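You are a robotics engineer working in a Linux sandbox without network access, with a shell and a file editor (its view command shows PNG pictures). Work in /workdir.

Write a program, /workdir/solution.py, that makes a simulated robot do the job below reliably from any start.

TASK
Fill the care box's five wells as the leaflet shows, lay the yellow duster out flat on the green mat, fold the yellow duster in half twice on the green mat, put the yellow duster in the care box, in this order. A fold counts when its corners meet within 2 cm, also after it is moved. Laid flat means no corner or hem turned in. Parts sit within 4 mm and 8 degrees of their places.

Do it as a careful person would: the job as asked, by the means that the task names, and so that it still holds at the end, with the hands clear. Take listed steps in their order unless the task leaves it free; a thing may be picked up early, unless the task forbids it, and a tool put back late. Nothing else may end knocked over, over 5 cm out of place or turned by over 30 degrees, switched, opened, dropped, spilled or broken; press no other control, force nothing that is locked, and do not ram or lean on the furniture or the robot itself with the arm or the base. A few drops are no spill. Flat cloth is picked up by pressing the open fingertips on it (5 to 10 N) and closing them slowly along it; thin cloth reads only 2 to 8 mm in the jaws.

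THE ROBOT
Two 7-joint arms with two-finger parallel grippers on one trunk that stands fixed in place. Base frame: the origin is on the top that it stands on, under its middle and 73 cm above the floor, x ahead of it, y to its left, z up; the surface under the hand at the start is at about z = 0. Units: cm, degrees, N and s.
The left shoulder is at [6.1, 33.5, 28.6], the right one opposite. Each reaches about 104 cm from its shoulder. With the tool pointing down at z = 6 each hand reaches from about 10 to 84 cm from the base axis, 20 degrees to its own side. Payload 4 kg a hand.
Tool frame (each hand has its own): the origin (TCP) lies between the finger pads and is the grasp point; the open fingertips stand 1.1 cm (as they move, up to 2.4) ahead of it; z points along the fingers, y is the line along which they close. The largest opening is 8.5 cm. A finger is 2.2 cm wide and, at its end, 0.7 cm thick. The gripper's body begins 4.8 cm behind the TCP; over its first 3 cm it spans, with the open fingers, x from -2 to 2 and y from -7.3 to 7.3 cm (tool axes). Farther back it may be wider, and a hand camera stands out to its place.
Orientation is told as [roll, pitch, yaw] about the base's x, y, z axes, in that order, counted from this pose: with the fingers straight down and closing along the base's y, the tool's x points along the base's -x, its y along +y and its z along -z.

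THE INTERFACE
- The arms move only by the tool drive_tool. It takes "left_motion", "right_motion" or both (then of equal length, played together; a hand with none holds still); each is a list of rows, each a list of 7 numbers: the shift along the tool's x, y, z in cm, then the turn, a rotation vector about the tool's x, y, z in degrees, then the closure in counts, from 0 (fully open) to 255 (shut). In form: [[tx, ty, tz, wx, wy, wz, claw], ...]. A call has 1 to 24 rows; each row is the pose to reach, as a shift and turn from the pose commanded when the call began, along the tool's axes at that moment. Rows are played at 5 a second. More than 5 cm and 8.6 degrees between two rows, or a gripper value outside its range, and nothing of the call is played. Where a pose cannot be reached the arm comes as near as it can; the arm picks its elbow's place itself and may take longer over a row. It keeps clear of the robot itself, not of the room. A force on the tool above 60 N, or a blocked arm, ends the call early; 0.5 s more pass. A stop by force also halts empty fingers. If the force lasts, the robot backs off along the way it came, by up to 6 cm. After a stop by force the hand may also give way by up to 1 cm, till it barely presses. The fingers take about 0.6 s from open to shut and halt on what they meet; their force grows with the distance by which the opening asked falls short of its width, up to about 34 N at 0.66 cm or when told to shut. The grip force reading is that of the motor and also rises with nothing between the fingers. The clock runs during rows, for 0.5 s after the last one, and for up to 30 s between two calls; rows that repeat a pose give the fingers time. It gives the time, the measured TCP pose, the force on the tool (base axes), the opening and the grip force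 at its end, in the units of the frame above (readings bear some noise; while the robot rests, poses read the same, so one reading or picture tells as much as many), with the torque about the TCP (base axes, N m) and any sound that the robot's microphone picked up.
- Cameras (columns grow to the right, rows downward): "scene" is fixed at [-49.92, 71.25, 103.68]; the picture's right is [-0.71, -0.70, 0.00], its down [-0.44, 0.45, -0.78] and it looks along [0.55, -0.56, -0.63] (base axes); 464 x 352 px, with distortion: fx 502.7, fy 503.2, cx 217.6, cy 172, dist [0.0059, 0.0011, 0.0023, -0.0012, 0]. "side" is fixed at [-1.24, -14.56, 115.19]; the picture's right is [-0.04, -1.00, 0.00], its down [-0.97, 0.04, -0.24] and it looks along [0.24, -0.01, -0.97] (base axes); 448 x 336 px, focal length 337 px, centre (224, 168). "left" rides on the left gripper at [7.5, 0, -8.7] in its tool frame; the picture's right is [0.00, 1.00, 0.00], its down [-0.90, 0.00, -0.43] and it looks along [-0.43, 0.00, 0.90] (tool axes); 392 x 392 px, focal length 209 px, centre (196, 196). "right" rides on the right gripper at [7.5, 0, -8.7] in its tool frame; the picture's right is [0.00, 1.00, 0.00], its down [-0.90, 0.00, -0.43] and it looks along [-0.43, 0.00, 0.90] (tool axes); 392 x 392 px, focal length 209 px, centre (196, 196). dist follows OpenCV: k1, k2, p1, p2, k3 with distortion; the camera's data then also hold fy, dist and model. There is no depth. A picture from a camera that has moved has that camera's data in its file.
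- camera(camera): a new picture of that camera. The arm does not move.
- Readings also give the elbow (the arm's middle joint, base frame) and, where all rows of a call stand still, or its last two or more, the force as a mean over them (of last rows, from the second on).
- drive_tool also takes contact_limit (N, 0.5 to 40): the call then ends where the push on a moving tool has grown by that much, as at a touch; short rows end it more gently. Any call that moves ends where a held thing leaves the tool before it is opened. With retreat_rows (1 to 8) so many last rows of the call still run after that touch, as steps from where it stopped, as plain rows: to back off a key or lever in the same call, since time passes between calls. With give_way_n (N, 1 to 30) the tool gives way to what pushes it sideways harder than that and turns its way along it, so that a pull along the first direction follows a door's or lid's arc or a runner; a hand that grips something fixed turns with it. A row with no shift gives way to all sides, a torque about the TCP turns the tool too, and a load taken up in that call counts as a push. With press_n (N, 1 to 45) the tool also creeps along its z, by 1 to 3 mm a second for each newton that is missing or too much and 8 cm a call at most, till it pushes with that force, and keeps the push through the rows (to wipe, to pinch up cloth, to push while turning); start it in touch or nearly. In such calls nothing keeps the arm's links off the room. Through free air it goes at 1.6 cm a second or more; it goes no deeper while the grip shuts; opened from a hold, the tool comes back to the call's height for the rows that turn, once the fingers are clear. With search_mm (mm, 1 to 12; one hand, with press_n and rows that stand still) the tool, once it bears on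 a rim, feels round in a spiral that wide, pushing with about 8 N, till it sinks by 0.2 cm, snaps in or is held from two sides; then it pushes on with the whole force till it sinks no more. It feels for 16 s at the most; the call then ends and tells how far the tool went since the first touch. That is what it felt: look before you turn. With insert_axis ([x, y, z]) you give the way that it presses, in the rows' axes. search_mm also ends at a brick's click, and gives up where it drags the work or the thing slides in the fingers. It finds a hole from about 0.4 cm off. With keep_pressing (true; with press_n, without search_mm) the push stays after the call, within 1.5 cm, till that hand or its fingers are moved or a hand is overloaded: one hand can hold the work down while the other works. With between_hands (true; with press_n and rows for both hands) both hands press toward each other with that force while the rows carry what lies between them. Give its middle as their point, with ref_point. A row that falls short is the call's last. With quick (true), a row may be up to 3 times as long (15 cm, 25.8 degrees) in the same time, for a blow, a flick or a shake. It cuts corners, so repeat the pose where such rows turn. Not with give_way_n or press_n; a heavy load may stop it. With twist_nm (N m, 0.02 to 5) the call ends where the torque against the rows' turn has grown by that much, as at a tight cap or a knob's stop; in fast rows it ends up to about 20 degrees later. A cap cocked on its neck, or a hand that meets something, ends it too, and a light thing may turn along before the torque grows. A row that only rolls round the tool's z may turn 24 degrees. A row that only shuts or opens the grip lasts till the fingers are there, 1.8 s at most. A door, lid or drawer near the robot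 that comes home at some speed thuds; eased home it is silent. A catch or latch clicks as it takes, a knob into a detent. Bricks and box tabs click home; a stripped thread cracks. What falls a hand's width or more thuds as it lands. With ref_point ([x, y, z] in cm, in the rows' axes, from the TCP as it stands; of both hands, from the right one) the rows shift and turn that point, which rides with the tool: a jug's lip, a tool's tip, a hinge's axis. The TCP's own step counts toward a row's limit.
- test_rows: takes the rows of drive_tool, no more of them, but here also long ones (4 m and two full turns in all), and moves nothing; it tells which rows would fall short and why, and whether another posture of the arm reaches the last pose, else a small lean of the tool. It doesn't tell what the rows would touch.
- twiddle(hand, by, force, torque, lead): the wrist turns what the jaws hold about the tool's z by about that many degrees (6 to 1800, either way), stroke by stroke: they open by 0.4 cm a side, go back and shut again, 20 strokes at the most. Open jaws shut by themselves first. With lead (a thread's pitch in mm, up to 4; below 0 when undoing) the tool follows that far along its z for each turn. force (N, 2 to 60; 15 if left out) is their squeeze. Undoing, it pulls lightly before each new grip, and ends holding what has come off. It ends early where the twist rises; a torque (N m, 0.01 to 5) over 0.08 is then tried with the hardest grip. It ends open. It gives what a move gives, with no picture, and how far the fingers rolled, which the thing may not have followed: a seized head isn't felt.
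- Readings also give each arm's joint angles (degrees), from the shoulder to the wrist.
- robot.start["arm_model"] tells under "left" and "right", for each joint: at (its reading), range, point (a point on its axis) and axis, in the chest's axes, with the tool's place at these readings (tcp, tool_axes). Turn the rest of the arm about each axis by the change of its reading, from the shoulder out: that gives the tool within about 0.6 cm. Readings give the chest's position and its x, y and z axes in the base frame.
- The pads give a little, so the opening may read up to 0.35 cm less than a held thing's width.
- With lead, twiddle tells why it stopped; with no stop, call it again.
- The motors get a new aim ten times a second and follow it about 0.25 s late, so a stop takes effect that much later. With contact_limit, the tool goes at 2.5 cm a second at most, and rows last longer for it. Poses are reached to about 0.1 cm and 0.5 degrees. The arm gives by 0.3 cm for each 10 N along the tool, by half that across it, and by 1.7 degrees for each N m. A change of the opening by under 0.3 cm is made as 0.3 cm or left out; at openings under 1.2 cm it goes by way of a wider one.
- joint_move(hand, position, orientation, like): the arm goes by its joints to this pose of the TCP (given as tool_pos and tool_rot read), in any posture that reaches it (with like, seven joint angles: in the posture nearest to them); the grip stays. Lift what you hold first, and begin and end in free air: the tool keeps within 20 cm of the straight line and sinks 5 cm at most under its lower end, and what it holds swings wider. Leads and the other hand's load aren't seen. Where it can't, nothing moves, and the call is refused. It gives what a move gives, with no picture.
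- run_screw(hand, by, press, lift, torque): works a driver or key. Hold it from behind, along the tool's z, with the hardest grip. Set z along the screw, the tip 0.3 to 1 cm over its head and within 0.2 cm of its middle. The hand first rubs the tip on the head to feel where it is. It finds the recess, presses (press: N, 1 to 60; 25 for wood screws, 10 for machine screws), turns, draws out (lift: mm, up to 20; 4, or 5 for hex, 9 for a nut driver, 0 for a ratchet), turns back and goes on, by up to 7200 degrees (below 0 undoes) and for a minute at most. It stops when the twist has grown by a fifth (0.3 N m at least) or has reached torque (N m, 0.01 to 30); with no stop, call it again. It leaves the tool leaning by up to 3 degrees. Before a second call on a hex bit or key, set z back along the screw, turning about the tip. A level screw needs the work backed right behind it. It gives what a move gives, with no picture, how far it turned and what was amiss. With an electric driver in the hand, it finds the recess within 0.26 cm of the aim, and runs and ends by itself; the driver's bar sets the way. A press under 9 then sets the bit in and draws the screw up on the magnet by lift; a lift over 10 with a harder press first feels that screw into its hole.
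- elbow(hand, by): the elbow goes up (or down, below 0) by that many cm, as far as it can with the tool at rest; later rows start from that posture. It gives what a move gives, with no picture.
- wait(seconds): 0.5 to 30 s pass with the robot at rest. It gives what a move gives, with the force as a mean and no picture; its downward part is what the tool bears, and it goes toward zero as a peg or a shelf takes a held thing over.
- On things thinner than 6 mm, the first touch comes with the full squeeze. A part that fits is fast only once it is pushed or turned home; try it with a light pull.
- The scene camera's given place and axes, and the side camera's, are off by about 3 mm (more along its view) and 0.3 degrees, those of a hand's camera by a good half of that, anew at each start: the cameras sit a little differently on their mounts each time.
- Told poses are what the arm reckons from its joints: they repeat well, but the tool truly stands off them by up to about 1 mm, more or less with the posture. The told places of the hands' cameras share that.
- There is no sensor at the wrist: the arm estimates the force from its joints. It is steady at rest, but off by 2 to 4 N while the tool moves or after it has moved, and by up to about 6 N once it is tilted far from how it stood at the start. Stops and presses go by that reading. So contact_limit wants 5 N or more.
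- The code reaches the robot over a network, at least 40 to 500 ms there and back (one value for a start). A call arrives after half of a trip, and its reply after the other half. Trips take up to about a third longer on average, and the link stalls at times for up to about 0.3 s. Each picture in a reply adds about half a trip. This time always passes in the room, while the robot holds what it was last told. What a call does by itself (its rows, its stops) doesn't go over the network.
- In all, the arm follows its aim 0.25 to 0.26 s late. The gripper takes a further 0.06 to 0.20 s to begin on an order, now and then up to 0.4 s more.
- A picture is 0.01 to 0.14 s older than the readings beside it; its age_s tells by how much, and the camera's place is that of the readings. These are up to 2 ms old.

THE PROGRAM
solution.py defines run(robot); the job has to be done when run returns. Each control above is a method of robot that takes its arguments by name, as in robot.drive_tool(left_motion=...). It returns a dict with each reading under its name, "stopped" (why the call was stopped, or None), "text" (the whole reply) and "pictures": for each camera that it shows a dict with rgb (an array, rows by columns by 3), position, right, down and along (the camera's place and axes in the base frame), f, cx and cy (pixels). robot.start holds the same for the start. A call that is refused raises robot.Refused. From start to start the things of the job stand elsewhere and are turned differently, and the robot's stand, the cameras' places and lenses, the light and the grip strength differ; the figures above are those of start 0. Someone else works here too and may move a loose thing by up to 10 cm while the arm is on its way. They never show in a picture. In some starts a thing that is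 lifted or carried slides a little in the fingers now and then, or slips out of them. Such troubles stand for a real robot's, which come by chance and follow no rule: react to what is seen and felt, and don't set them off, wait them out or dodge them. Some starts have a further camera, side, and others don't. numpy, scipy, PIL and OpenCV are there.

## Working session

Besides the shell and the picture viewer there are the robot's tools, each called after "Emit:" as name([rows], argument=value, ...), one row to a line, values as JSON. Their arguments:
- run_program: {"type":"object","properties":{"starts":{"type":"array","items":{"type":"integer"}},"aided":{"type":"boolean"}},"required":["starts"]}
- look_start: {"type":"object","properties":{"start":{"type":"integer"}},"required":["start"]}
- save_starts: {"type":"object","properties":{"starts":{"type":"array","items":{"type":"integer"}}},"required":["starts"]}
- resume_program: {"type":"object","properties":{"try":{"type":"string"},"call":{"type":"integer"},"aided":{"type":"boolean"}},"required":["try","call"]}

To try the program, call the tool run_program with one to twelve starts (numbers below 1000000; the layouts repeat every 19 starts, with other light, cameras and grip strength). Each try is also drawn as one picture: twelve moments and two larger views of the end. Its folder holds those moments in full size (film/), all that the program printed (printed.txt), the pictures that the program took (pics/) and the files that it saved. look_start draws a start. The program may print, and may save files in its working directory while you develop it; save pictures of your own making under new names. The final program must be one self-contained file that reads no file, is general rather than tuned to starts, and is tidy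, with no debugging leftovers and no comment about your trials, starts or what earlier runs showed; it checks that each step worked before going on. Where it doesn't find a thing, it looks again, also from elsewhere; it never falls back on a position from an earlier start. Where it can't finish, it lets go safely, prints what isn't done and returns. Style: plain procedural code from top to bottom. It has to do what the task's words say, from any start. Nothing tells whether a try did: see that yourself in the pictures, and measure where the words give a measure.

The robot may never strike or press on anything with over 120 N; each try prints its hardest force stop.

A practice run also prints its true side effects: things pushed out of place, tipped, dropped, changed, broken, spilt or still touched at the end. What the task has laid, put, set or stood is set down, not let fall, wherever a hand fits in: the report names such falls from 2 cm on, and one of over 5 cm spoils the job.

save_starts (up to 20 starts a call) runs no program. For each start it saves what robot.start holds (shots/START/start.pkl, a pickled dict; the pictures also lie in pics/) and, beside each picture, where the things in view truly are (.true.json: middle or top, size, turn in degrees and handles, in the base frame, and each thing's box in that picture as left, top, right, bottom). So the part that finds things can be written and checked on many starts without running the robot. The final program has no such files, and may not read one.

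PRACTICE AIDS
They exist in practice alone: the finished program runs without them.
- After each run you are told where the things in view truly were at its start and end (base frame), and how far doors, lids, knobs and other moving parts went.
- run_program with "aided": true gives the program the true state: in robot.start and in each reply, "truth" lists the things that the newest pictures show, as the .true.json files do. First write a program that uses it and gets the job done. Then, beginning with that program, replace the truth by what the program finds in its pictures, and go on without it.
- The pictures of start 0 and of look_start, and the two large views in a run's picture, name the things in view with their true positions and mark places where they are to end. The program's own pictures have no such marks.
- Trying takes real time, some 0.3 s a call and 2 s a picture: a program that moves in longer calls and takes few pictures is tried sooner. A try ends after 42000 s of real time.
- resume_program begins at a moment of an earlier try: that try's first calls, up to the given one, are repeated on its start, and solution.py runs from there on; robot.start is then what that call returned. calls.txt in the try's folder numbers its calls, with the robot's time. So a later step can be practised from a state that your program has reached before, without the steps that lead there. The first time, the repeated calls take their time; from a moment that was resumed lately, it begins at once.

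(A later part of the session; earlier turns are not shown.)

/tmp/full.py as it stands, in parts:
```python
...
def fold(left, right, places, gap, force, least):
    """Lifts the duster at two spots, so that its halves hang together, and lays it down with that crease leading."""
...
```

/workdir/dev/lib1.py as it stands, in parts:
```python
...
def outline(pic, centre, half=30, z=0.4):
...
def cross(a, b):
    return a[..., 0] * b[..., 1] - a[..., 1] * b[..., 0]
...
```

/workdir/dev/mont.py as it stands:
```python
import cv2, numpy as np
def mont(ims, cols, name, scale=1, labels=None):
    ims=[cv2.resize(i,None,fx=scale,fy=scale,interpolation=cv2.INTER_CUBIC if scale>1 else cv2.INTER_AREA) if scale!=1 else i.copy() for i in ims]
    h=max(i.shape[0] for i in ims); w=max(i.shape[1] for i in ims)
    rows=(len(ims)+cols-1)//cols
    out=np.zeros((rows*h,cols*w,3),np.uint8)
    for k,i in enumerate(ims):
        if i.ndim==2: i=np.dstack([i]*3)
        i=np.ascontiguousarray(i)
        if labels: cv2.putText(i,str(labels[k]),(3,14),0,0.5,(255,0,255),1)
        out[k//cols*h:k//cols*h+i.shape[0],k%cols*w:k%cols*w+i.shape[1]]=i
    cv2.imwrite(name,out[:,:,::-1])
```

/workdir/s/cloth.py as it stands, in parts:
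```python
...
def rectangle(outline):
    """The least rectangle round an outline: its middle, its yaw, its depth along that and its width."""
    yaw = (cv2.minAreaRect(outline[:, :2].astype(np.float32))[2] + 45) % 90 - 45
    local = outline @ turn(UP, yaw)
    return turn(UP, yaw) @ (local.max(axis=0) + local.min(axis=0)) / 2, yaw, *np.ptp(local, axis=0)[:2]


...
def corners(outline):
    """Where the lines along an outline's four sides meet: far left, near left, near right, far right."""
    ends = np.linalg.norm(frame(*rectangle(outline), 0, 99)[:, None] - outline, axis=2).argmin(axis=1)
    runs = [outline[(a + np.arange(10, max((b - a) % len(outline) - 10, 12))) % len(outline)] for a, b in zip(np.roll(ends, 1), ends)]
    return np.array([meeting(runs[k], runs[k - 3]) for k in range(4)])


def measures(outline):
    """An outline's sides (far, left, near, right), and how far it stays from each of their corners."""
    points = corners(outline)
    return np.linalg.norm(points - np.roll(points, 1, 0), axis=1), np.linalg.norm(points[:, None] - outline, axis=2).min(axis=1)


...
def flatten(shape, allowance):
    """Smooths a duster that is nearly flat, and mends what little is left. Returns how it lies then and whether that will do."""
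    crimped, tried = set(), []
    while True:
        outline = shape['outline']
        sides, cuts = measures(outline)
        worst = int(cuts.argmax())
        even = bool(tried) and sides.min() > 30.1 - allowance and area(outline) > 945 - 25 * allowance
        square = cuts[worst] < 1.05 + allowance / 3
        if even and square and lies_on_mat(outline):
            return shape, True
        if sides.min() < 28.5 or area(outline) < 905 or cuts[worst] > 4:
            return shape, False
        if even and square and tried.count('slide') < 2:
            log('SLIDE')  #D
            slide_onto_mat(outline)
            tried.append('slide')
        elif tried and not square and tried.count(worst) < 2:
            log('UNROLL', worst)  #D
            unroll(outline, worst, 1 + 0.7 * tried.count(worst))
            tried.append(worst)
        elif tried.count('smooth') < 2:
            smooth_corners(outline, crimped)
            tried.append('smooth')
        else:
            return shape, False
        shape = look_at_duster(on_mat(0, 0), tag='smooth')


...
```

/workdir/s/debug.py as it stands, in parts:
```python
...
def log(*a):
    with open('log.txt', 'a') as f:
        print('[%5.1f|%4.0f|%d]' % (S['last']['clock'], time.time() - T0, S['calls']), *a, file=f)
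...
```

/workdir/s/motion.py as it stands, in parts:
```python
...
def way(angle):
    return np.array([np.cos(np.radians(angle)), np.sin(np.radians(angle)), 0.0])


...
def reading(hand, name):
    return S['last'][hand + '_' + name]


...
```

```bash
cd /workdir && cat s/motion.py
```

```text
"""Fills the care box's wells, spreads the duster, folds it twice and puts it in the box."""
import cv2
import numpy as np
from scipy import ndimage, spatial
from scipy.spatial.transform import Rotation as Rot

UP = np.array([0.0, 0.0, 1.0])
HANDS = ('left', 'right')
SHOULDER = {'left': np.array([6.0, 33.0, 28.6]), 'right': np.array([6.0, -33.0, 28.6])}
UPPER_ARM, FOREARM, WRIST = 42.1, 31.4, 30.95
TIP = 2.35                                  # fingertips ahead of the TCP, jaws half shut or less
EYE = np.array([7.5, 0.0, -8.7])            # hand camera in the tool frame
ZERO_POSE = np.diag([-1.0, 1.0, -1.0])
SHUT = 255

S = {}                                      # robot, newest readings, commanded poses, things found


class Failed(Exception):
    """A step could not be done."""


# ---------------------------------------------------------------- geometry

def unit(v):
    return np.asarray(v, float) / np.linalg.norm(v)


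def wrap(angle):
    return (angle + 180) % 360 - 180


def heading(v):
    return float(np.degrees(np.arctan2(v[1], v[0])))


def way(angle):
    return np.array([np.cos(np.radians(angle)), np.sin(np.radians(angle)), 0.0])


def at(p, z):
    return np.array([p[0], p[1], z], float)


def dist(a, b):
    return float(np.hypot(a[0] - b[0], a[1] - b[1]))


def turn(axis, angle):
    return Rot.from_rotvec(unit(axis) * angle, degrees=True).as_matrix()


def downward(yaw, tilt=0):
    """Tool axes with the camera on the side yaw, the fingers tilted toward that side about their closing line."""
    c, s = np.cos(np.radians(tilt)), np.sin(np.radians(tilt))
    return np.stack([c * way(yaw) + s * UP, way(yaw - 90), s * way(yaw) - c * UP], axis=1)


def lean_and_yaw(R):
    axis = np.cross(-UP, R[:, 2])
    size = np.linalg.norm(axis)
    lean = axis / size * np.arctan2(size, -R[2, 2]) if size > 1e-9 else axis
    return lean, heading(Rot.from_rotvec(-lean).apply(R[:, 0]))


def ring(centre, radius, z, count=16):
    a = np.linspace(0, 2 * np.pi, count, endpoint=False)
    return np.stack([centre[0] + radius * np.cos(a), centre[1] + radius * np.sin(a), np.full(count, float(z))], axis=1)


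def frame(centre, yaw, length, width, z, step=1.0):
    """Points along the sides of a level rectangle, counterclockwise."""
    corners = [at(centre, z) + u * length / 2 * way(yaw) + v * width / 2 * way(yaw + 90)
               for u, v in ((1, 1), (-1, 1), (-1, -1), (1, -1), (1, 1))]
    return np.vstack([np.linspace(a, b, int(np.ceil(dist(a, b) / step)), endpoint=False)
                      for a, b in zip(corners, corners[1:])])


# ---------------------------------------------------------------- the arms

def posture(hand, p, R):
    """Elbow-up joint angles for a pose, and the distance from shoulder to wrist."""
    w = p - WRIST * R[:, 2] - SHOULDER[hand]
    span = np.linalg.norm(w)
    a, b, d = UPPER_ARM, FOREARM, np.clip(span, 12, UPPER_ARM + FOREARM - 0.01)
    q1 = np.arctan2(w[1], w[0])
    q2 = np.arccos(w[2] / span) - np.arccos((a * a + d * d - b * b) / (2 * a * d))
    q4 = np.pi - np.arccos((a * a + b * b - d * d) / (2 * a * b))
    M = (turn(UP, np.degrees(q1)) @ turn([0, 1, 0], np.degrees(q2 + q4))).T @ R * [-1, -1, 1]
    q5, q6, q7 = np.arctan2(M[1, 2], M[0, 2]), np.arccos(np.clip(M[2, 2], -1, 1)), np.arctan2(M[2, 1], -M[2, 0])
    s = 1 if hand == 'left' else -1
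    return np.degrees([-s * q1, q2, 0, q4, s * q5, q6, s * q7]), span


def slack(hand, p, R):
    """How far inside its comfortable range the arm is at a pose, in cm; below 0 when outside."""
    q, span = posture(hand, p, R)
    return min(span - 27.5, 70.5 - span, (105 - q[5]) / 3, (166 - abs(q[6])) / 8, (150 - abs(q[4])) / 8)


def reading(hand, name):
    return S['last'][hand + '_' + name]


def measured(hand):
    R = Rot.from_euler('xyz', reading(hand, 'tool_rot'), degrees=True).as_matrix() @ ZERO_POSE
    return np.array(reading(hand, 'tool_pos'), float), R


def claw(gap):
    return float(np.interp(gap, [0, 4.17, 5.24, 8.52], [229, 126.5, 100, 0]))


def begin(robot):
    S.update(robot=robot, last=robot.start, parts={}, seated=set(), done=0)
    if 'clock' not in robot.start: S['last'] = robot.wait(seconds=0.5)  #D
    S['aim'] = {hand: measured(hand) for hand in HANDS}
    S['claw'] = {hand: claw(reading(hand, 'finger_gap')) for hand in HANDS}


def rows_for(hand, path):
    """Rows for poses, counted from the commanded one; a turn past half a circle goes on the same way round."""
    (p0, R0), rows, spin = S['aim'][hand], [], np.zeros(3)
    for p, R, closure in path:
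        short = Rot.from_matrix(R0.T @ R).as_rotvec(degrees=True)
        spin = min(short, short - 360 * short / max(np.linalg.norm(short), 1e-9), key=lambda v: np.linalg.norm(v - spin))
        rows.append([float(value) for value in (*R0.T @ (p - p0), *spin, closure)])
    return rows


def play(paths, **options):
    """Plays rows, given for each hand as (position, axes, closure). Returns whether all were reached.

    Rows count from the commanded pose. The note of that is set right whenever a hand has come to rest.
    """
    count = max(len(path) for path in paths.values())
    for k in range(0, count, 24):
        part = {hand: (path + path[-1:] * (count - len(path)))[k:k + 24] for hand, path in paths.items()}
        reply = S['last'] = S['robot'].drive_tool(**{h + '_motion': rows_for(h, part[h]) for h in part}, **options)
        S['calls'] += 1  #D
        short = bool(reply['stopped']) or 'short' in reply['text']
        if short: log('SHORT', *[measured(h)[0] for h in part], ' '.join(l[:130] for l in said(reply) if 'allow a turn' not in l))  #D
        for hand, path in part.items():
            p, R, S['claw'][hand] = path[-1]
            here, axes = measured(hand)
            resting = len(path) > 1 and np.allclose(path[-2][0], p) and np.allclose(path[-2][1], R)
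            if not short and 'press_n' not in options and np.linalg.norm(here - p) > 0.6: log('LAG', hand, p, here - p)  #D
            if 'press_n' in options and not reply['stopped']:
                p, R = here + 0.03 * options['press_n'] * axes[:, 2], axes
            elif short or resting:
                p, R = here, axes
            S['aim'][hand] = (p, R)
        if short:
            return False
    return True


def move(ways, step=4.5, hold=0, **options):
    """Moves the hands together through waypoints (position, axes[, closure])."""
    count = max(len(w) for w in ways.values())
    points = {hand: [(*S['aim'][hand], S['claw'][hand])] for hand in ways}
    for hand, w in ways.items():
        for goal in w + w[-1:] * (count - len(w)):
            points[hand].append((goal[0], goal[1], goal[2] if len(goal) > 2 else points[hand][-1][2]))
    spins = {h: [Rot.from_matrix(a[1].T @ b[1]).as_rotvec() for a, b in zip(P, P[1:])] for h, P in points.items()}
    costs = [max(max(np.linalg.norm(P[i + 1][0] - P[i][0]) / step, np.degrees(np.linalg.norm(spins[h][i])) / 8, 1e-3)
                 for h, P in points.items()) for i in range(count)]
    ends = np.concatenate([[0], np.cumsum(costs)])
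    paths = {hand: [] for hand in ways}
    for t in np.linspace(0, ends[-1], int(np.ceil(ends[-1])) + 1)[1:]:
        i = min(np.searchsorted(ends, t) - 1, count - 1)
        f = (t - ends[i]) / costs[i]
        for hand, P in points.items():
            R = P[i][1] @ Rot.from_rotvec(spins[hand][i] * f).as_matrix()
            paths[hand].append((P[i][0] + f * (P[i + 1][0] - P[i][0]), R, P[i + 1][2]))
    return play({hand: path + path[-1:] * hold for hand, path in paths.items()}, **options)


def stay(hands, closures, rises=None, **options):
    """Works the jaws on the spot, or straight above it."""
    rises = [0] * len(closures) if rises is None else rises
    return play({h: [(S['aim'][h][0] + z * UP, S['aim'][h][1], c) for c, z in zip(closures, rises)] for h in hands},
                **options)


def settle(hand, pose, step=2.5):
    """Brings a hand to rest at a pose, as exactly as its readings tell."""
    for _ in range(3):
        move({hand: [pose]}, step=step, hold=2)
        if np.linalg.norm(S['aim'][hand][0] - pose[0]) < 0.06:
            break


def reachable(ways):
    """Whether the hands can go together through their poses."""
    S['calls'] += 1  #D
    try:
        text = S['robot'].test_rows(**{hand + '_motion': rows_for(hand, [(*pose[:2], 0) for pose in poses])
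                                       for hand, poses in ways.items()})['text']
    except S['robot'].Refused as e:
        log('TEST REFUSED', e)  #D
        return False
    if 'short' in text: log('TEST', text[:200])  #D
    return 'short' not in text


def route(hand, start, goal, bow=0, count=8):
    """Waypoints on which the wrist swings round the shoulder and the last joint keeps off its stop, bowed sideways."""
    ends = []
    for p, R in (start, goal):
        w = p - WRIST * R[:, 2] - SHOULDER[hand]
        lean, yaw = lean_and_yaw(R)
        ends.append([np.hypot(w[0], w[1]), heading(w), p[2], wrap(yaw - heading(w)), *turn(UP, -heading(w)) @ lean])
    poses = []
    for k, (radius, bearing, z, yaw, *lean) in enumerate(np.linspace(*ends, count + 1)[1:], 1):
        R = turn(UP, bearing) @ Rot.from_rotvec(lean).as_matrix() @ downward(yaw)
        aside = bow * np.sin(np.pi * k / count) * way(heading(goal[0] - start[0]) + 90)
        poses.append((at(SHOULDER[hand] + radius * way(bearing) + WRIST * R[:, 2] + aside, z), R))
    return poses


def raised(pose, z):
    return at(pose[0], max(pose[0][2], z)), pose[1]


def repose(hand, pose):
    """Goes to a pose by the joints, ending elbow-up. Returns whether the arm did."""
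    p, R = pose
    angles = Rot.from_matrix(R @ ZERO_POSE).as_euler('xyz', degrees=True)
    try:
        S['last'] = S['robot'].joint_move(hand=hand, position=p.tolist(), orientation=angles.tolist(),
                                          like=posture(hand, p, R)[0].tolist())
    except S['robot'].Refused as e:
        log('REFUSED', hand, p, e)  #D
        return False
    S['calls'] += 1  #D
    S['last'] = S['robot'].wait(seconds=0.5)
    S['calls'] += 1  #D
    S['aim'][hand] = measured(hand)
    return np.linalg.norm(S['aim'][hand][0] - p) < 1.5


def askew(hand):
    """How far the joints have wandered from the elbow-up posture, in degrees."""
    return np.abs(posture(hand, *measured(hand))[0] - reading(hand, 'joint angles')).max()


def straighten(hand):
    """Brings an arm whose hand is in free air back to the elbow-up posture, if it has wandered far from it."""
    if askew(hand) > 60:
        show(hand, 'ASKEW')  #D
        side = SHOULDER[hand] * [0, 1, 0] / 33
        places = [np.array([x, 0, z]) + y * side for x, y, z in ((42, 42, 34), (26, 68, 34), (50, 24, 36))]
        any(repose(hand, pose) for pose in [S['aim'][hand]] + [(p, downward(heading(p - SHOULDER[hand]))) for p in places])


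def ways_to(hand, goal, height=16, count=8):
    """Lists of waypoints to a pose, clear of the leaflet and no lower than height on the way."""
    start = raised(S['aim'][hand], height)
    for bow in (0, 12, -12, 24, -24):
        path = route(hand, start, raised(goal, height), bow, count)
        if all(clearance(*pose, 8.5, leaflet()) > 0.5 for pose in path):
            yield [start] + path + [goal]


def free_way(hand, goal, height=16):
    """The first way to a pose that the arm can follow, or None."""
    return next((path for path in ways_to(hand, goal, height) if reachable({hand: path})), None)


def travel(hand, goal, height=16):
    """Takes an empty hand to a pose, opening it on the way. Returns whether it got there."""
    path = free_way(hand, goal, height)
    if path and move({hand: path[:1] + [(*pose, 0) for pose in path[1:]]}):
        return True
    move({hand: [raised(S['aim'][hand], 26)]})
    stay([hand], [0])
    return repose(hand, raised(goal, 26)) and move({hand: [goal]})


def park(hand):
    """Takes a hand out of the other one's way."""
    p, yaw = ([36, 52, 30], 25) if hand == 'left' else ([24, -70, 32], -60)
    pose = np.array(p, float), downward(yaw)
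    if np.linalg.norm(S['aim'][hand][0] - p) > 3:
        travel(hand, pose)
    straighten(hand)


def other(hand):
    return HANDS[hand == 'left']


def eye_pose(hand, eye, yaw, tilt=0):
    """The pose that puts a hand's camera at eye, or as near below it as the arm reaches."""
    for drop in range(0, 30, 2):
        for more in (0, 6, 12, 18, 24):
            R = downward(yaw, tilt + more)
            z = eye[2] - drop
            p = at(eye, z) - way(yaw) * z * np.tan(np.radians(more)) - R @ EYE
            if slack(hand, p, R) >= 0:
                return p, R
    return None


def picture(hand, tag=None):
    reply = S['robot'].camera(camera=hand)
    keep(reply, hand, tag)  #D
    return study(reply['pictures'][hand], measured(hand), reading(hand, 'finger_gap'))
```

```bash
cd /workdir && sed -n 225,305p s/cloth.py; cat dev/t61.py dev/t66.py; cat s/x3.py; nproc; uptime
```

```text
        roomy = all(clearance(place, R, 8.5, points) > 1 for place in np.linspace(at(beside, 16), p + 6 * UP, 5))
        path = next(ways_to(hand, (beside if roomy and slack(hand, beside, R) > 0 else p + 9 * UP, R)), None)
        if path is None:
            return False
        ways[hand] = path[:-1] + [(p + 6 * UP, R, claw(gap))]
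    return (reachable({hand: path + [poses[hand]] + hold_poses(hand, plan['grips'][hand], plan['lift'])
                       + hold_poses(hand, plan['grips'][hand], plan['lay'], plan.get('slant', 0)) for hand, path in ways.items()})
            and move(ways, hold=2) and move({hand: [(p + 0.3 * UP, R)] for hand, (p, R) in poses.items()}, step=2.5))


def first_reached(plans, gap):
    return next((plan for plan in plans if reach_down(plan, gap)), None)


def shorter(gap):
    """By how much the fingers reach less far when they are wide open."""
    return 0.215 * max(0, gap - 4.6)


def pinch(hands, gap, force, pinning=None):
    """Presses the open fingertips on the cloth, shuts them along it and lifts a little.

    With pinning, a direction for each hand, the finger on that side stays where it is and the other sweeps up to it.
    """
    for wait in (3, 0, 0):
        gaps = [gap] * wait + list(np.linspace(gap, 0, max(7, int(gap) + 2))[1:]) + [0]
        if play({hand: [(S['aim'][hand][0] + (gap - g) / 2 * (pinning[hand] if pinning else 0) + (shorter(gap) - shorter(g)) * UP,
                         S['aim'][hand][1], claw(g) if g else SHUT) for g in gaps] for hand in hands}, press_n=force):
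            break
        gap = max(reading(hand, 'finger_gap') for hand in hands)
    pinched = [reading(hand, 'finger_gap') for hand in hands]  #D
    play({hand: [(measured(hand)[0] + z * UP, S['aim'][hand][1], SHUT) for z in (0.2, 0.2, 0.7, 1.4, 2.2, 2.2)] for hand in hands})
    log('pinched', pinched, [reading(hand, 'finger_gap') for hand in hands], 'gap %.1f F %.0f' % (gap, force))  #D


def holds_cloth(hands):
    return all(reading(hand, 'finger_gap') > THIN for hand in hands)


def release(hands, gap=4.5):
    play({hand: [(p - min(s, 3) * R[:, 2] + max(s - 3, 0) * UP, R, claw(gap)) for s in (0, 0, 0, 1, 3, 6, 10)]
          for hand, (p, R) in S['aim'].items() if hand in hands})


def take_cloth(poses, centre, gap, force, least=1.5 * THIN):
    """Pinches the cloth in each hand; one that finds too little tries again nearer to centre. Returns whether all hold some."""
    pinch(list(poses), gap, force)
    for hand, (p, R) in poses.items():
        for attempt in (1, 2):
            if reading(hand, 'finger_gap') < least:
                stay([hand], [SHUT] + [claw(gap + 0.3 * attempt)] * 3, [-1.2, -1.2, -1.2, 0.5])
                move({hand: [(p + 0.4 * attempt * way(heading(centre - p - TIP * R[:, 2])) + 0.3 * UP, R)]}, step=1)
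                pinch([hand], gap + 0.3 * attempt, force + 2)
    if holds_cloth(poses):
        return True
    release(list(poses))
    return False


def swing(grips, keys, step=4.5, slant=0, **options):
    """Takes the hands through keys (middle, spin, widening), also if one loses the cloth. Returns whether they got through."""
    fine = [keys[0]]
    for a, b in zip(keys, keys[1:]):
        count = int(np.ceil(max(np.linalg.norm(b[0] - a[0]) / 9, abs(b[1] - a[1]) / 20, abs(b[2] - a[2]) / 6, 0.1)))
        fine += [[u + (v - u) * (k + 1) / count for u, v in zip(a, b)] for k in range(count)]
    ways = {hand: hold_poses(hand, grip, fine, slant) for hand, grip in grips.items()}
    for _ in range(3):
        if move(ways, step=step, **options):
            return True
        if 'left the tool' not in S['last']['text'] or 'contact_limit' in options:
            break
        nearest = np.argmin(sum(np.linalg.norm([p - S['aim'][hand][0] for p, R in ways[hand]], axis=1) for hand in ways))
        ways = {hand: path[nearest:] for hand, path in ways.items()}
    return False


def lift_keys(start, top, spin, more=0):
    """Keys from the table up to top, turning by spin on the way."""
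    return [(at(start, 8), 0, 0), (at(0.7 * start + 0.3 * top, 0.75 * top[2] + 1), 0.3 * spin, 0),
            (at(0.3 * start + 0.7 * top, top[2] + 1), 0.7 * spin, more), (top, spin, more)]

import sys,glob,re,ast,pickle,numpy as np,cv2
sys.path.insert(0,'.'); sys.path.insert(0,'dev')
import solution as s
from mont import mont
np.set_printoptions(precision=1,suppress=True,linewidth=220,sign=' ',floatmode='fixed')
ims=[];lab=[];rows=[]
for dd in sorted(d for p in sys.argv[1].split('+') for d in glob.glob('runs/'+p+'*')):
  fs=sorted(glob.glob(dd+'/p*.pkl'),key=lambda f:int(f.split('/p')[-1].split('_')[0]))
  for f,g in zip(fs,fs[1:]):
    if not(f.endswith('ridge_r.pkl') and g.endswith('laid_r.pkl')): continue
    d=pickle.load(open(f,'rb')); s.S['last']=d['read']; p,R=s.measured('right'); pic=s.study(d['pic'],(p,R),0.4)
    tip=p+s.TIP*R[:,2]; back=-s.way(s.heading(R[:,0])); aside=np.cross(s.UP,back)
    steps=np.arange(-6,12,0.1); asides=np.arange(-16,16.01,0.1)
    P=s.at(tip,0.5)+steps[:,None,None]*back+asides[:,None]*aside
    uv=s.project(pic,P); c=s.sample(s.yellow(pic['rgb'].astype(np.float32))*pic['open'],uv)>0.5
    im=s.sample(pic['rgb'],uv); ims.append(im[::-1,::-1].copy())
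    cols=np.flatnonzero(c[:100].sum(axis=0)>2); ends=asides[cols[[0,-1]]]
    hem=[steps[c[:,k].argmax()] for k in (cols[0]+20,120,200,cols[-1]-20)]
    clock=d['read']['clock']; res=None; sil=''; stow=''
    for l in open(dd+'/log.txt'):
        if float(l[1:].split('|')[0])>=clock-0.01:
            m=re.search(r'\] area \d+ sides, cuts (.*)',l)
            if m and not sil: sil=m.group(1)
            m=re.search(r'RESULT fold2 .*, (\S+)\]',l)
            if m and res is None: res=float(m.group(1))
            m=re.search(r'RESULT stow .*, (\S+)\]',l)
            if m: stow=m.group(1)
            if m or 'RESULT flat' in l: break
    lab.append('%s %.1f %s'%(dd[5:].replace('_start',' '),res,stow))
    rows.append((res,'%-10s %4.1f %4s  diff %5.1f sum %4.1f hem %s gaps %.2f %.2f %s'%(dd[5:].replace('_start',' '),res,stow,ends.sum(),ends[1]-ends[0],np.array(hem),d['read']['left_finger_gap'],d['read']['right_finger_gap'],sil)))
o=np.argsort([r[0] for r in rows])
for k in o: print(rows[k][1])
mont([ims[k] for k in o],6,'v/a.png',1,labels=[lab[k] for k in o])
import sys,glob,pickle,numpy as np,cv2
sys.path.insert(0,'.'); sys.path.insert(0,'dev')
import solution as s
np.set_printoptions(precision=1,suppress=True,linewidth=220,sign=' ',floatmode='fixed')
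def bulk(outline,P,k,depth):
    out=s.unit(s.unit(P[k]-P[k-1])+s.unit(P[k]-P[k-3])); h=outline@out; top=outline[h>h.max()-depth]
    return np.ptp(np.cross(out,top)[:,2])
rows=[]
for r in pickle.load(open('v/flat.pkl','rb')):
    if 'fold1' not in r['f']: continue
    C=r['C']; e=sorted(np.linalg.norm(C[i]-C[j]) for i in range(4) for j in range(i))[1]
    o=r['outline']; P=s.corners(o); sides,cuts=s.measures(o)
    rows.append((e,'%s %4.1f %s cut %s b %s'%(r['f'][5:17],e,sides,cuts,np.array([bulk(o,P,k,0.8)/2-0.7 for k in range(4)]))))
for e,l in sorted(rows):
    if e>1.25 or '066' in l[:3] or '056' in l[:3]: print(l)
print(len(rows))
for tag in ('fold2','stow'):
  rows=[]
  for f in sorted(f for p in '044 045 047 051 056 061 066'.split() for f in glob.glob('runs/%s*/p*_%s.pkl'%(p,tag))):
    d=pickle.load(open(f,'rb')); s.S['last']=d['read']; C=np.array([t for t in d['truth'] if t['name']=='yellow duster'][0]['own_corners'])
    e=max(np.linalg.norm(a-b) for a in C for b in C)
    if e>4.5: continue
    hand=min(s.HANDS,key=lambda h:np.linalg.norm(s.measured(h)[0]-d['pic']['position']))
    sh=s.trace(s.study(d['pic'],s.measured(hand),8.5),s.at(C.mean(axis=0)+[7,-7,0],0),0.7 if tag=='fold2' else 1.35); o=sh['outline']; P=s.corners(o); sides,cuts=s.measures(o)
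    rows.append((e,'%s %s %4.1f %s cut %s b %s'%(tag,f[5:17],e,sides,cuts,np.array([bulk(o,P,k,0.8)/2-0.7 for k in range(4)]))))
  for e,l in sorted(rows): print(l)


def fill_wells():
    first_look()
    for hand, y in (('right', -25), ('left', 15)):
        pose = eye_pose(hand, np.array([31, y, 46]), 0)
        if not repose(hand, pose):
            park(other(hand))
            repose(hand, pose)
2
 13:52:31 up 1 day, 12:18,  0 users,  load average: 0.02, 0.02, 0.00
```

```bash
cd /workdir && cat dev/t47.py | head -30; grep -h "RESULT fold2\|RESULT stow\|RESULT trail\|RESULT sq" runs/0[4-6]*/log.txt -H | sed 's/runs\///; s/\/log.txt//; s/\[ *[0-9.]*| *[0-9]*|[0-9]*\] RESULT//' | awk '{print $1,$2,$NF}' | tr -d ']' | awk '{k=$1; if(k!=p){printf "\n%s ",k}; p=k; printf "%s=%s ",$2,$3}' | grep "stow\|trail\|sq" | cut -c1-150; ls runs/066_start107/pics | head -5; ls runs/066_start107
```

```text
import sys,glob,re,ast,numpy as np
np.set_printoptions(precision=1,suppress=True,linewidth=220,sign=' ',floatmode='fixed')
for pat in sys.argv[1].split('+'):
  for d in sorted(glob.glob('runs/'+pat+'*'),key=lambda d:int(d.split('start')[1])):
    T=None; n=d.split('start')[1]
    for l in open(d+'/log.txt'):
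        m=re.search(r'\] (\w+) duster (\[\[.*\]\])',l)
        if m:
            C=np.array(ast.literal_eval(m.group(2))); t=m.group(1)
            if t in('op','smooth'): T=None; flat=C
            elif t=='fold1': T={'fold1':C,'g':[],'flat':flat}
            elif T is not None: T[t]=C
        if T is None: continue
        m=re.search(r'pinched (\[.*\])',l)
        if m: T['g']=m.group(1)
        m=re.search(r'RESULT (stow) .*, (\S+)\]',l)
        if m and 'carried' in T:
            C=T['fold1']; F=T['flat']; near=np.argsort(F[:,0])[:2]; o=np.argsort(-C[:,1]); L,R=o[:2],o[2:]
            o=[int([k for k in L if k in near][0]),int([k for k in L if k not in near][0]),int([k for k in R if k not in near][0]),int([k for k in R if k in near][0])]
            s='%s %3s '%(pat,n)
            for t in('fold2','taken','carried','stow'):
                F=T[t][o]; s+=' | %s %3.1f y%s'%(t[0],max(np.linalg.norm(a-b) for a in F for b in F),F[:,1]-F[:,1].mean())
            print(s,T['g'])
041_start10: fold2=1.7 stow=1.6 
042_start10: fold2=1.3 stow=1.1 
044_start39: fold2=1.5 stow=0.8 
044_start41: fold2=2.1 stow=1.3 
044_start44: fold2=2.1 stow=1.3 
044_start45: fold2=3.4 stow=5.4 
044_start48: fold2=2.0 stow=1.3 
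045_start57: fold2=5.2 stow=0.7 
045_start58: fold2=1.9 stow=1.4 
045_start61: fold2=4.6 fold2=4.3 stow=1.2 
045_start63: fold2=2.8 stow=2.3 
045_start64: fold2=27.6 fold2=1.8 stow=1.0 
045_start65: fold2=1.7 stow=1.5 fold2=10.9 
045_start66: fold2=1.7 stow=0.9 
045_start67: fold2=2.1 stow=1.4 
045_start68: fold2=10.2 fold2=2.1 stow=1.0 
046_start69: fold2=3.8 trailA=2.2 trailB=2.7 stow=3.2 
046_start70: fold2=2.5 trailC=2.5 trailB=3.3 stow=3.4 
046_start71: fold2=1.5 trailC=1.6 trailB=1.4 stow=1.3 
046_start72: fold2=1.4 trailC=1.4 trailB=2.7 stow=1.7 
046_start73: fold2=2.5 trailA=2.4 trailB=3.3 stow=3.0 
046_start74: fold2=2.7 trailB=3.4 stow=2.9 
046_start76: fold2=1.2 trailC=1.3 trailB=3.1 stow=2.1 
046_start77: fold2=2.3 trailB=2.6 stow=2.6 
046_start78: fold2=16.7 trailC=16.2 trailB=16.3 stow=16.8 
046_start79: fold2=2.5 trailB=2.6 stow=2.8 
046_start80: fold2=1.8 trailA=1.7 trailB=1.7 stow=1.5 
051_start101: fold2=2.8 stow=3.2 
051_start102: fold2=6.2 fold2=4.0 stow=3.7 
051_start103: fold2=1.3 stow=1.4 
051_start104: fold2=2.3 stow=2.3 fold2=2.0 stow=1.6 
051_start93: fold2=1.7 stow=1.4 fold2=13.3 
051_start96: fold2=3.8 stow=3.8 
051_start97: fold2=3.8 stow=2.1 fold2=4.0 stow=4.0 
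051_start98: fold2=2.1 stow=1.0 
051_start99: fold2=4.1 stow=4.3 
056_start108: fold2=2.3 stow=2.3 
056_start109: fold2=1.6 stow=1.1 
056_start110: fold2=1.0 stow=0.9 
056_start113: fold2=1.3 stow=1.2 
056_start116: fold2=3.7 stow=2.3 
066_start115: fold2=1.5 stow=1.3 
000_left.json
000_left.png
000_right.json
000_right.png
000_scene.json
calls.txt
film
film.png
log.txt
p01_first.pkl
p02_first.pkl
p03_heap.pkl
p04_op.pkl
p05_op.pkl
p06_op.pkl
p07_op.pkl
p08_op.pkl
p09_tip.pkl
p10_tip.pkl
p11_tip.pkl
p12_tip.pkl
p13_smooth.pkl
p14_smooth.pkl
p15_fold1.pkl
p16_down_l.pkl
p17_ridge_l.pkl
p18_arch.pkl
p19_ridge_r.pkl
p20_laid_r.pkl
p21_fold2.pkl
pics
printed.txt
solution.py
```

```bash
cd /workdir && python3 dev/t61.py 051+056+061+066 | cut -c1-170
```

```text
056 110     1.0  0.9  diff  -0.0 sum 20.0 hem [-2.3 -2.0 -2.3 -2.5] gaps 0.37 0.41 [16.  15.9 16.4 15.4] [0.8 0.3 0.4 0.1]
051 103     1.3  1.4  diff  -1.0 sum 19.4 hem [-2.4 -2.1 -2.0 -2.0] gaps 0.36 0.43 [16.1 15.3 16.5 16. ] [0.3 0.5 0.4 0.4]
056 113     1.3  1.2  diff   0.4 sum 25.8 hem [-1.4 -1.2 -1.6 -2.6] gaps 0.47 0.47 [16.6 16.8 16.  15.7] [1.1 0.5 0.3 0. ]
066 115     1.5  1.3  diff  -0.5 sum 23.9 hem [-1.5 -1.6 -1.9 -2.2] gaps 0.52 0.52 [16.  16.2 16.4 15.6] [0.8 0.2 0.4 0.1]
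056 109     1.6  1.1  diff   0.4 sum 23.0 hem [-2.4 -1.9 -1.7 -2.5] gaps 0.35 0.61 [16.3 16.2 16.3 15.5] [0.2 0.5 0.2 0.2]
061 116     1.6       diff   0.2 sum 22.6 hem [-2.0 -2.1 -1.4 -1.5] gaps 0.33 0.47 [15.8 17.  17.2 15.2] [0.6 1.4 0.7 0. ]
051 93      1.7  1.4  diff   0.9 sum 24.9 hem [-2.0 -1.6 -2.4 -1.6] gaps 0.51 0.48 [16.1 16.2 16.9 15.7] [0.3 0.8 0.5 0.3]
066 107     1.8       diff   0.2 sum 21.6 hem [-2.3 -2.0 -1.9 -2.2] gaps 0.53 0.40 [16.1 16.4 16.3 15. ] [0.7 0.7 0.3 0.1]
051 104     2.0  1.6  diff   0.6 sum 20.6 hem [-2.2 -2.4 -3.4 -2.5] gaps 0.36 0.40 [16.  15.9 16.8 16. ] [0.6 1.  0.7 0.3]
051 98      2.1  1.0  diff   0.1 sum 20.9 hem [-1.9 -1.9 -2.2 -2.1] gaps 0.36 0.40 [16.3 16.4 16.9 15.4] [0.5 0.7 0.3 0.2]
051 104     2.3  2.3  diff  -0.2 sum 22.2 hem [-2.3 -2.5 -2.0 -1.7] gaps 0.32 0.40 [15.8 15.8 17.8 15.7] [0.1 1.3 0.5 0.3]
056 108     2.3  2.3  diff  -1.4 sum 17.8 hem [-1.3 -2.0 -0.9  0.2] gaps 0.32 0.61 [16.1 16.8 16.3 15.2] [1.9 0.3 0.4 0.1]
051 101     2.8  3.2  diff  -0.1 sum 22.7 hem [-2.1 -1.8 -2.1 -2.7] gaps 0.32 0.48 [16.2 15.3 16.2 15.6] [0.3 1.1 0.5 0.6]
056 116     3.7  2.3  diff   0.9 sum 24.3 hem [-2.1 -1.9 -2.1 -2.9] gaps 0.47 0.47 [16.1 16.6 16.4 15.5] [0.8 0.2 0.2 0.1]
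051 96      3.8  3.8  diff  -0.7 sum 22.9 hem [-2.2 -2.2 -2.7 -1.9] gaps 0.56 0.45 [15.7 16.6 17.4 15.2] [0.5 1.6 0.7 0.1]
051 97      3.8  2.1  diff  -0.8 sum 19.6 hem [-1.6 -1.5 -2.5 -2.3] gaps 0.37 0.55 [16.3 15.2 16.3 16.3] [0.2 0.8 0.9 0.3]
066 121     3.8       diff  -1.8 sum 18.0 hem [-1.6 -1.2 -2.3 -2.4] gaps 0.32 0.43 [16.2 14.6 15.8 15.8] [0.7 0.1 0.9 0.3]
066 108     3.9       diff  -2.0 sum 22.8 hem [-2.4 -1.7 -0.6 -0.4] gaps 0.32 0.44 [16.8 15.1 17.9 15.8] [0.7 1.2 0.3 0.3]
051 97      4.0  4.0  diff  -0.7 sum 25.1 hem [-1.5 -1.9 -1.6 -0.4] gaps 0.44 0.39 [15.8 18.1 17.9 15.1] [0.5 2.3 0.4 0.7]
051 102     4.0  3.7  diff  -3.3 sum 21.9 hem [-2.0 -2.4 -2.7 -3.0] gaps 0.49 0.65 [16.4 16.5 18.5 16.2] [0.7 1.3 0.5 0. ]
051 99      4.1  4.3  diff  -0.0 sum 28.2 hem [-1.1 -1.7 -1.7 -0.2] gaps 0.28 0.36 [15.7 14.5 17.3 15.8] [0.2 0.3 0.9 0.2]
051 95      4.2       diff  -1.9 sum 23.5 hem [-1.9 -1.6 -2.3 -2.4] gaps 0.29 0.40 [13.5 15.9 19.  16. ] [0.5 1.6 0.8 0.6]
051 100     5.0       diff  -2.4 sum 21.8 hem [-1.6 -1.6 -1.9 -1.3] gaps 0.32 0.51 [15.  16.1 18.6 15.9] [0.1 2.4 0.6 0.3]
051 95      5.1       diff   1.3 sum 25.7 hem [-1.5 -2.0 -2.4 -1.4] gaps 0.97 0.40 [16.1 18.4 18.1 15.7] [0.7 2.8 1.1 0.6]
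051 102     6.2       diff  -3.6 sum 23.2 hem [-0.9 -1.8 -3.1 -2.7] gaps 0.35 0.43 [15.4 14.5 18.8 17. ] [0.3 3.1 0.8 0.4]
066 119     6.4       diff  -2.0 sum 18.6 hem [-0.7 -1.0 -1.4 -2.2] gaps 0.47 0.43 [16.7 15.3 16.2 16.3] [1.7 1.1 1.2 0.4]
066 120     6.4       diff   0.7 sum 20.9 hem [-2.6 -1.7 -1.3 -0.8] gaps 0.32 0.40 [16.  16.9 16.2 13.8] [1.1 2.  0.3 0.3]
056 107     6.4       diff   1.8 sum 23.0 hem [ 1.9 -0.1 -3.0 -1.5] gaps 0.28 0.40 [14.6 16.6 18.1 19.7] [1.  1.1 1.4 3. ]
051 94      7.0       diff  -3.3 sum 23.9 hem [-0.2 -1.7 -2.6 -2.3] gaps 0.35 0.40 [16.1 16.3 20.2 15.6] [1.  4.1 0.8 0.9]
066 114     7.1       diff   1.6 sum 24.2 hem [-2.5 -1.9 -0.9  0.7] gaps 0.32 0.49 [15.9 19.  17.4 15.5] [2.2 2.3 0.8 0.2]
051 93     13.3       diff  -3.0 sum 28.2 hem [ 0.7 -1.3 -3.1 -3.3] gaps 0.26 0.64 [18.3 17.5 16.9 18.1] [3.6 1.6 1.6 0.8]
```

```bash
cd /workdir && python3 - <<'E'
import re
def sub(f,a,b):
    t=open(f).read(); assert t.count(a)==1,(f,a,t.count(a)); open(f,'w').write(t.replace(a,b))
c='s/cloth.py'; f='s/fold.py'
sub(c,'''    """An outline's sides (far, left, near, right), and how far it stays from each of their corners."""
    points = corners(outline)
    return np.linalg.norm(points - np.roll(points, 1, 0), axis=1), np.linalg.norm(points[:, None] - outline, axis=2).min(axis=1)
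''','''    """An outline's sides (far, left, near, right), and how deeply each of its corners is cut off."""
    points, cuts = corners(outline), []
    for k, point in enumerate(points):
        out = way(rectangle(outline)[1] + 45 + 90 * k)
        tip = outline[outline @ out > (outline @ out).max() - 0.8]
        cuts.append(max(np.ptp(np.cross(out, tip)[:, 2]) / 2 - 0.7, np.linalg.norm(outline - point, axis=1).min() - 0.6))
    return np.linalg.norm(points - np.roll(points, 1, 0), axis=1), np.array(cuts)
''')
sub(c,'''    for wait in (3, 0, 0):
''','''    force += float(np.clip(np.mean([reading(hand, 'wrist_force')[2] for hand in hands]), -2.5, 3.5))
    log('offset', [reading(hand, 'wrist_force')[2] for hand in hands])  #D
    for wait in (5, 0, 0):
''')
sub(c,"square = cuts[worst] < 1.05 + allowance / 3","square = cuts[worst] < 0.93 + allowance / 3")
E
python3 - <<'E'
import glob,re,numpy as np
R=[]
for f in sorted(glob.glob('/workdir/runs/0[456]*/log.txt')):
    L=open(f).read().strip().split('\n'); L=[l for l in L if l.startswith('[')]
    if not L: continue
    a,b=re.match(r'\[ *([\d.]+)\| *(\d+)',L[-1]).groups(); a0,b0=re.match(r'\[ *([\d.]+)\| *(\d+)',L[0]).groups()
    if float(a)-float(a0)>150:
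        h=[re.match(r'\[ *([\d.]+)\| *(\d+)',l).groups() for l in L if 'heap duster' in l]
        R.append((f[14:17],float(a),float(b),float(b)/(float(a)-float(a0)),h[0] if h else None))
import itertools
for k,g in itertools.groupby(R,key=lambda r:r[0]):
    g=list(g); print(k,len(g),'ratio',np.round(sorted(r[3] for r in g),1),'heap',[r[4] for r in g][:6])
E
grep -h "pinched" runs/066*/log.txt | wc -l; grep -n "force" runs/066_start107/calls.txt | head -3 | cut -c1-200; sed -n 1,200p dev/mock4.py | head -60
```

```text
044 12 ratio [ 5.9 10.4 10.6 11.  11.  11.1 11.5 11.9 12.  12.1 12.8 12.8] heap [('27.6', '92'), ('29.2', '109'), ('25.9', '89'), ('28.4', '97'), ('23.6', '98'), ('23.8', '99')]
045 12 ratio [6.3 6.4 6.5 6.8 6.9 7.  7.3 7.3 7.7 7.8 8.  8.1] heap [('229.0', '642'), ('217.2', '567'), ('231.5', '623'), ('223.3', '576'), ('282.7', '711'), ('283.4', '737')]
046 12 ratio [4.7 4.8 5.  5.3 5.5 5.6 5.6 5.6 5.7 5.7 5.7 5.9] heap [('213.7', '675'), ('315.3', '1032'), ('198.9', '586'), ('224.2', '689'), ('226.8', '701'), ('208.6', '659')]
047 12 ratio [6.  6.  6.8 7.2 7.4 7.4 7.6 7.6 7.7 7.8 8.1 8.1] heap [('29.0', '88'), ('29.3', '88'), ('29.3', '89'), ('26.9', '85'), ('23.6', '73'), ('25.7', '79')]
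051 12 ratio [5.7 6.7 6.7 6.7 7.2 7.2 7.2 7.3 7.3 7.3 7.5 7.9] heap [('26.8', '59'), ('30.8', '68'), ('27.9', '61'), ('23.6', '56'), ('26.6', '61'), ('29.3', '66')]
056 12 ratio [ 7.6  8.   8.   8.2  9.   9.3  9.3  9.4 10.  10.2 10.4 11.6] heap [('28.1', '82'), ('25.8', '74'), ('25.0', '80'), ('28.8', '89'), ('25.4', '73'), ('26.4', '79')]
066 12 ratio [ 9.3  9.4  9.6  9.7 10.  10.2 10.2 10.3 10.4 10.4 10.7 12.5] heap [('24.4', '88'), ('25.7', '114'), ('28.8', '114'), ('27.4', '97'), ('27.3', '121'), ('26.7', '129')]
79
# folds and stow on ideal outlines
exec(open('/workdir/dev/mock3.py').read().split("if __name__=='__main__':\n    os.makedirs('/tmp/m3'")[0])
os.makedirs('/tmp/m3',exist_ok=True); os.chdir('/tmp/m3'); os.system('rm -f log.txt')
seen=set(); G['TWO_LAYERS']=0.15
_r=M3.reply
def rep(s,*a,**k):
    r=_r(s,*a,**k)
    for h in HANDS: r[h+'_finger_gap']=max(r[h+'_finger_gap'],.45)
    return r
M3.reply=rep
HEM=float(os.environ.get('HEM',-1.6)); G['hem_ahead']=lambda b:HEM
for n in range(19):
    r=setup(n)
    if tuple(S['mat'][0]) in seen: continue
    seen.add(tuple(S['mat'][0])); log('====',n,S['mat'][0]); print('====',S['mat'][0]); S.update(trail=0)
    r.cloth=frame(on_mat(7.5,-3),0,15.6,31.2,.4,.25); o=fold_once(frame(on_mat(0,0),4,31,31,0,.25))['outline']
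    r.cloth=frame(on_mat(4.6,0),0,15.6,15.6,.4,.25); o=fold_again(o)['outline']
    r.cloth=frame(in_box([3.1,0,0]),0,15.6,15.6,1.4,.25); trail(o,[in_box([3.1, y, z]) for y, z in ((10, 8), (0, 7), (-4, 4), (-6, 2.4))],'s')
```

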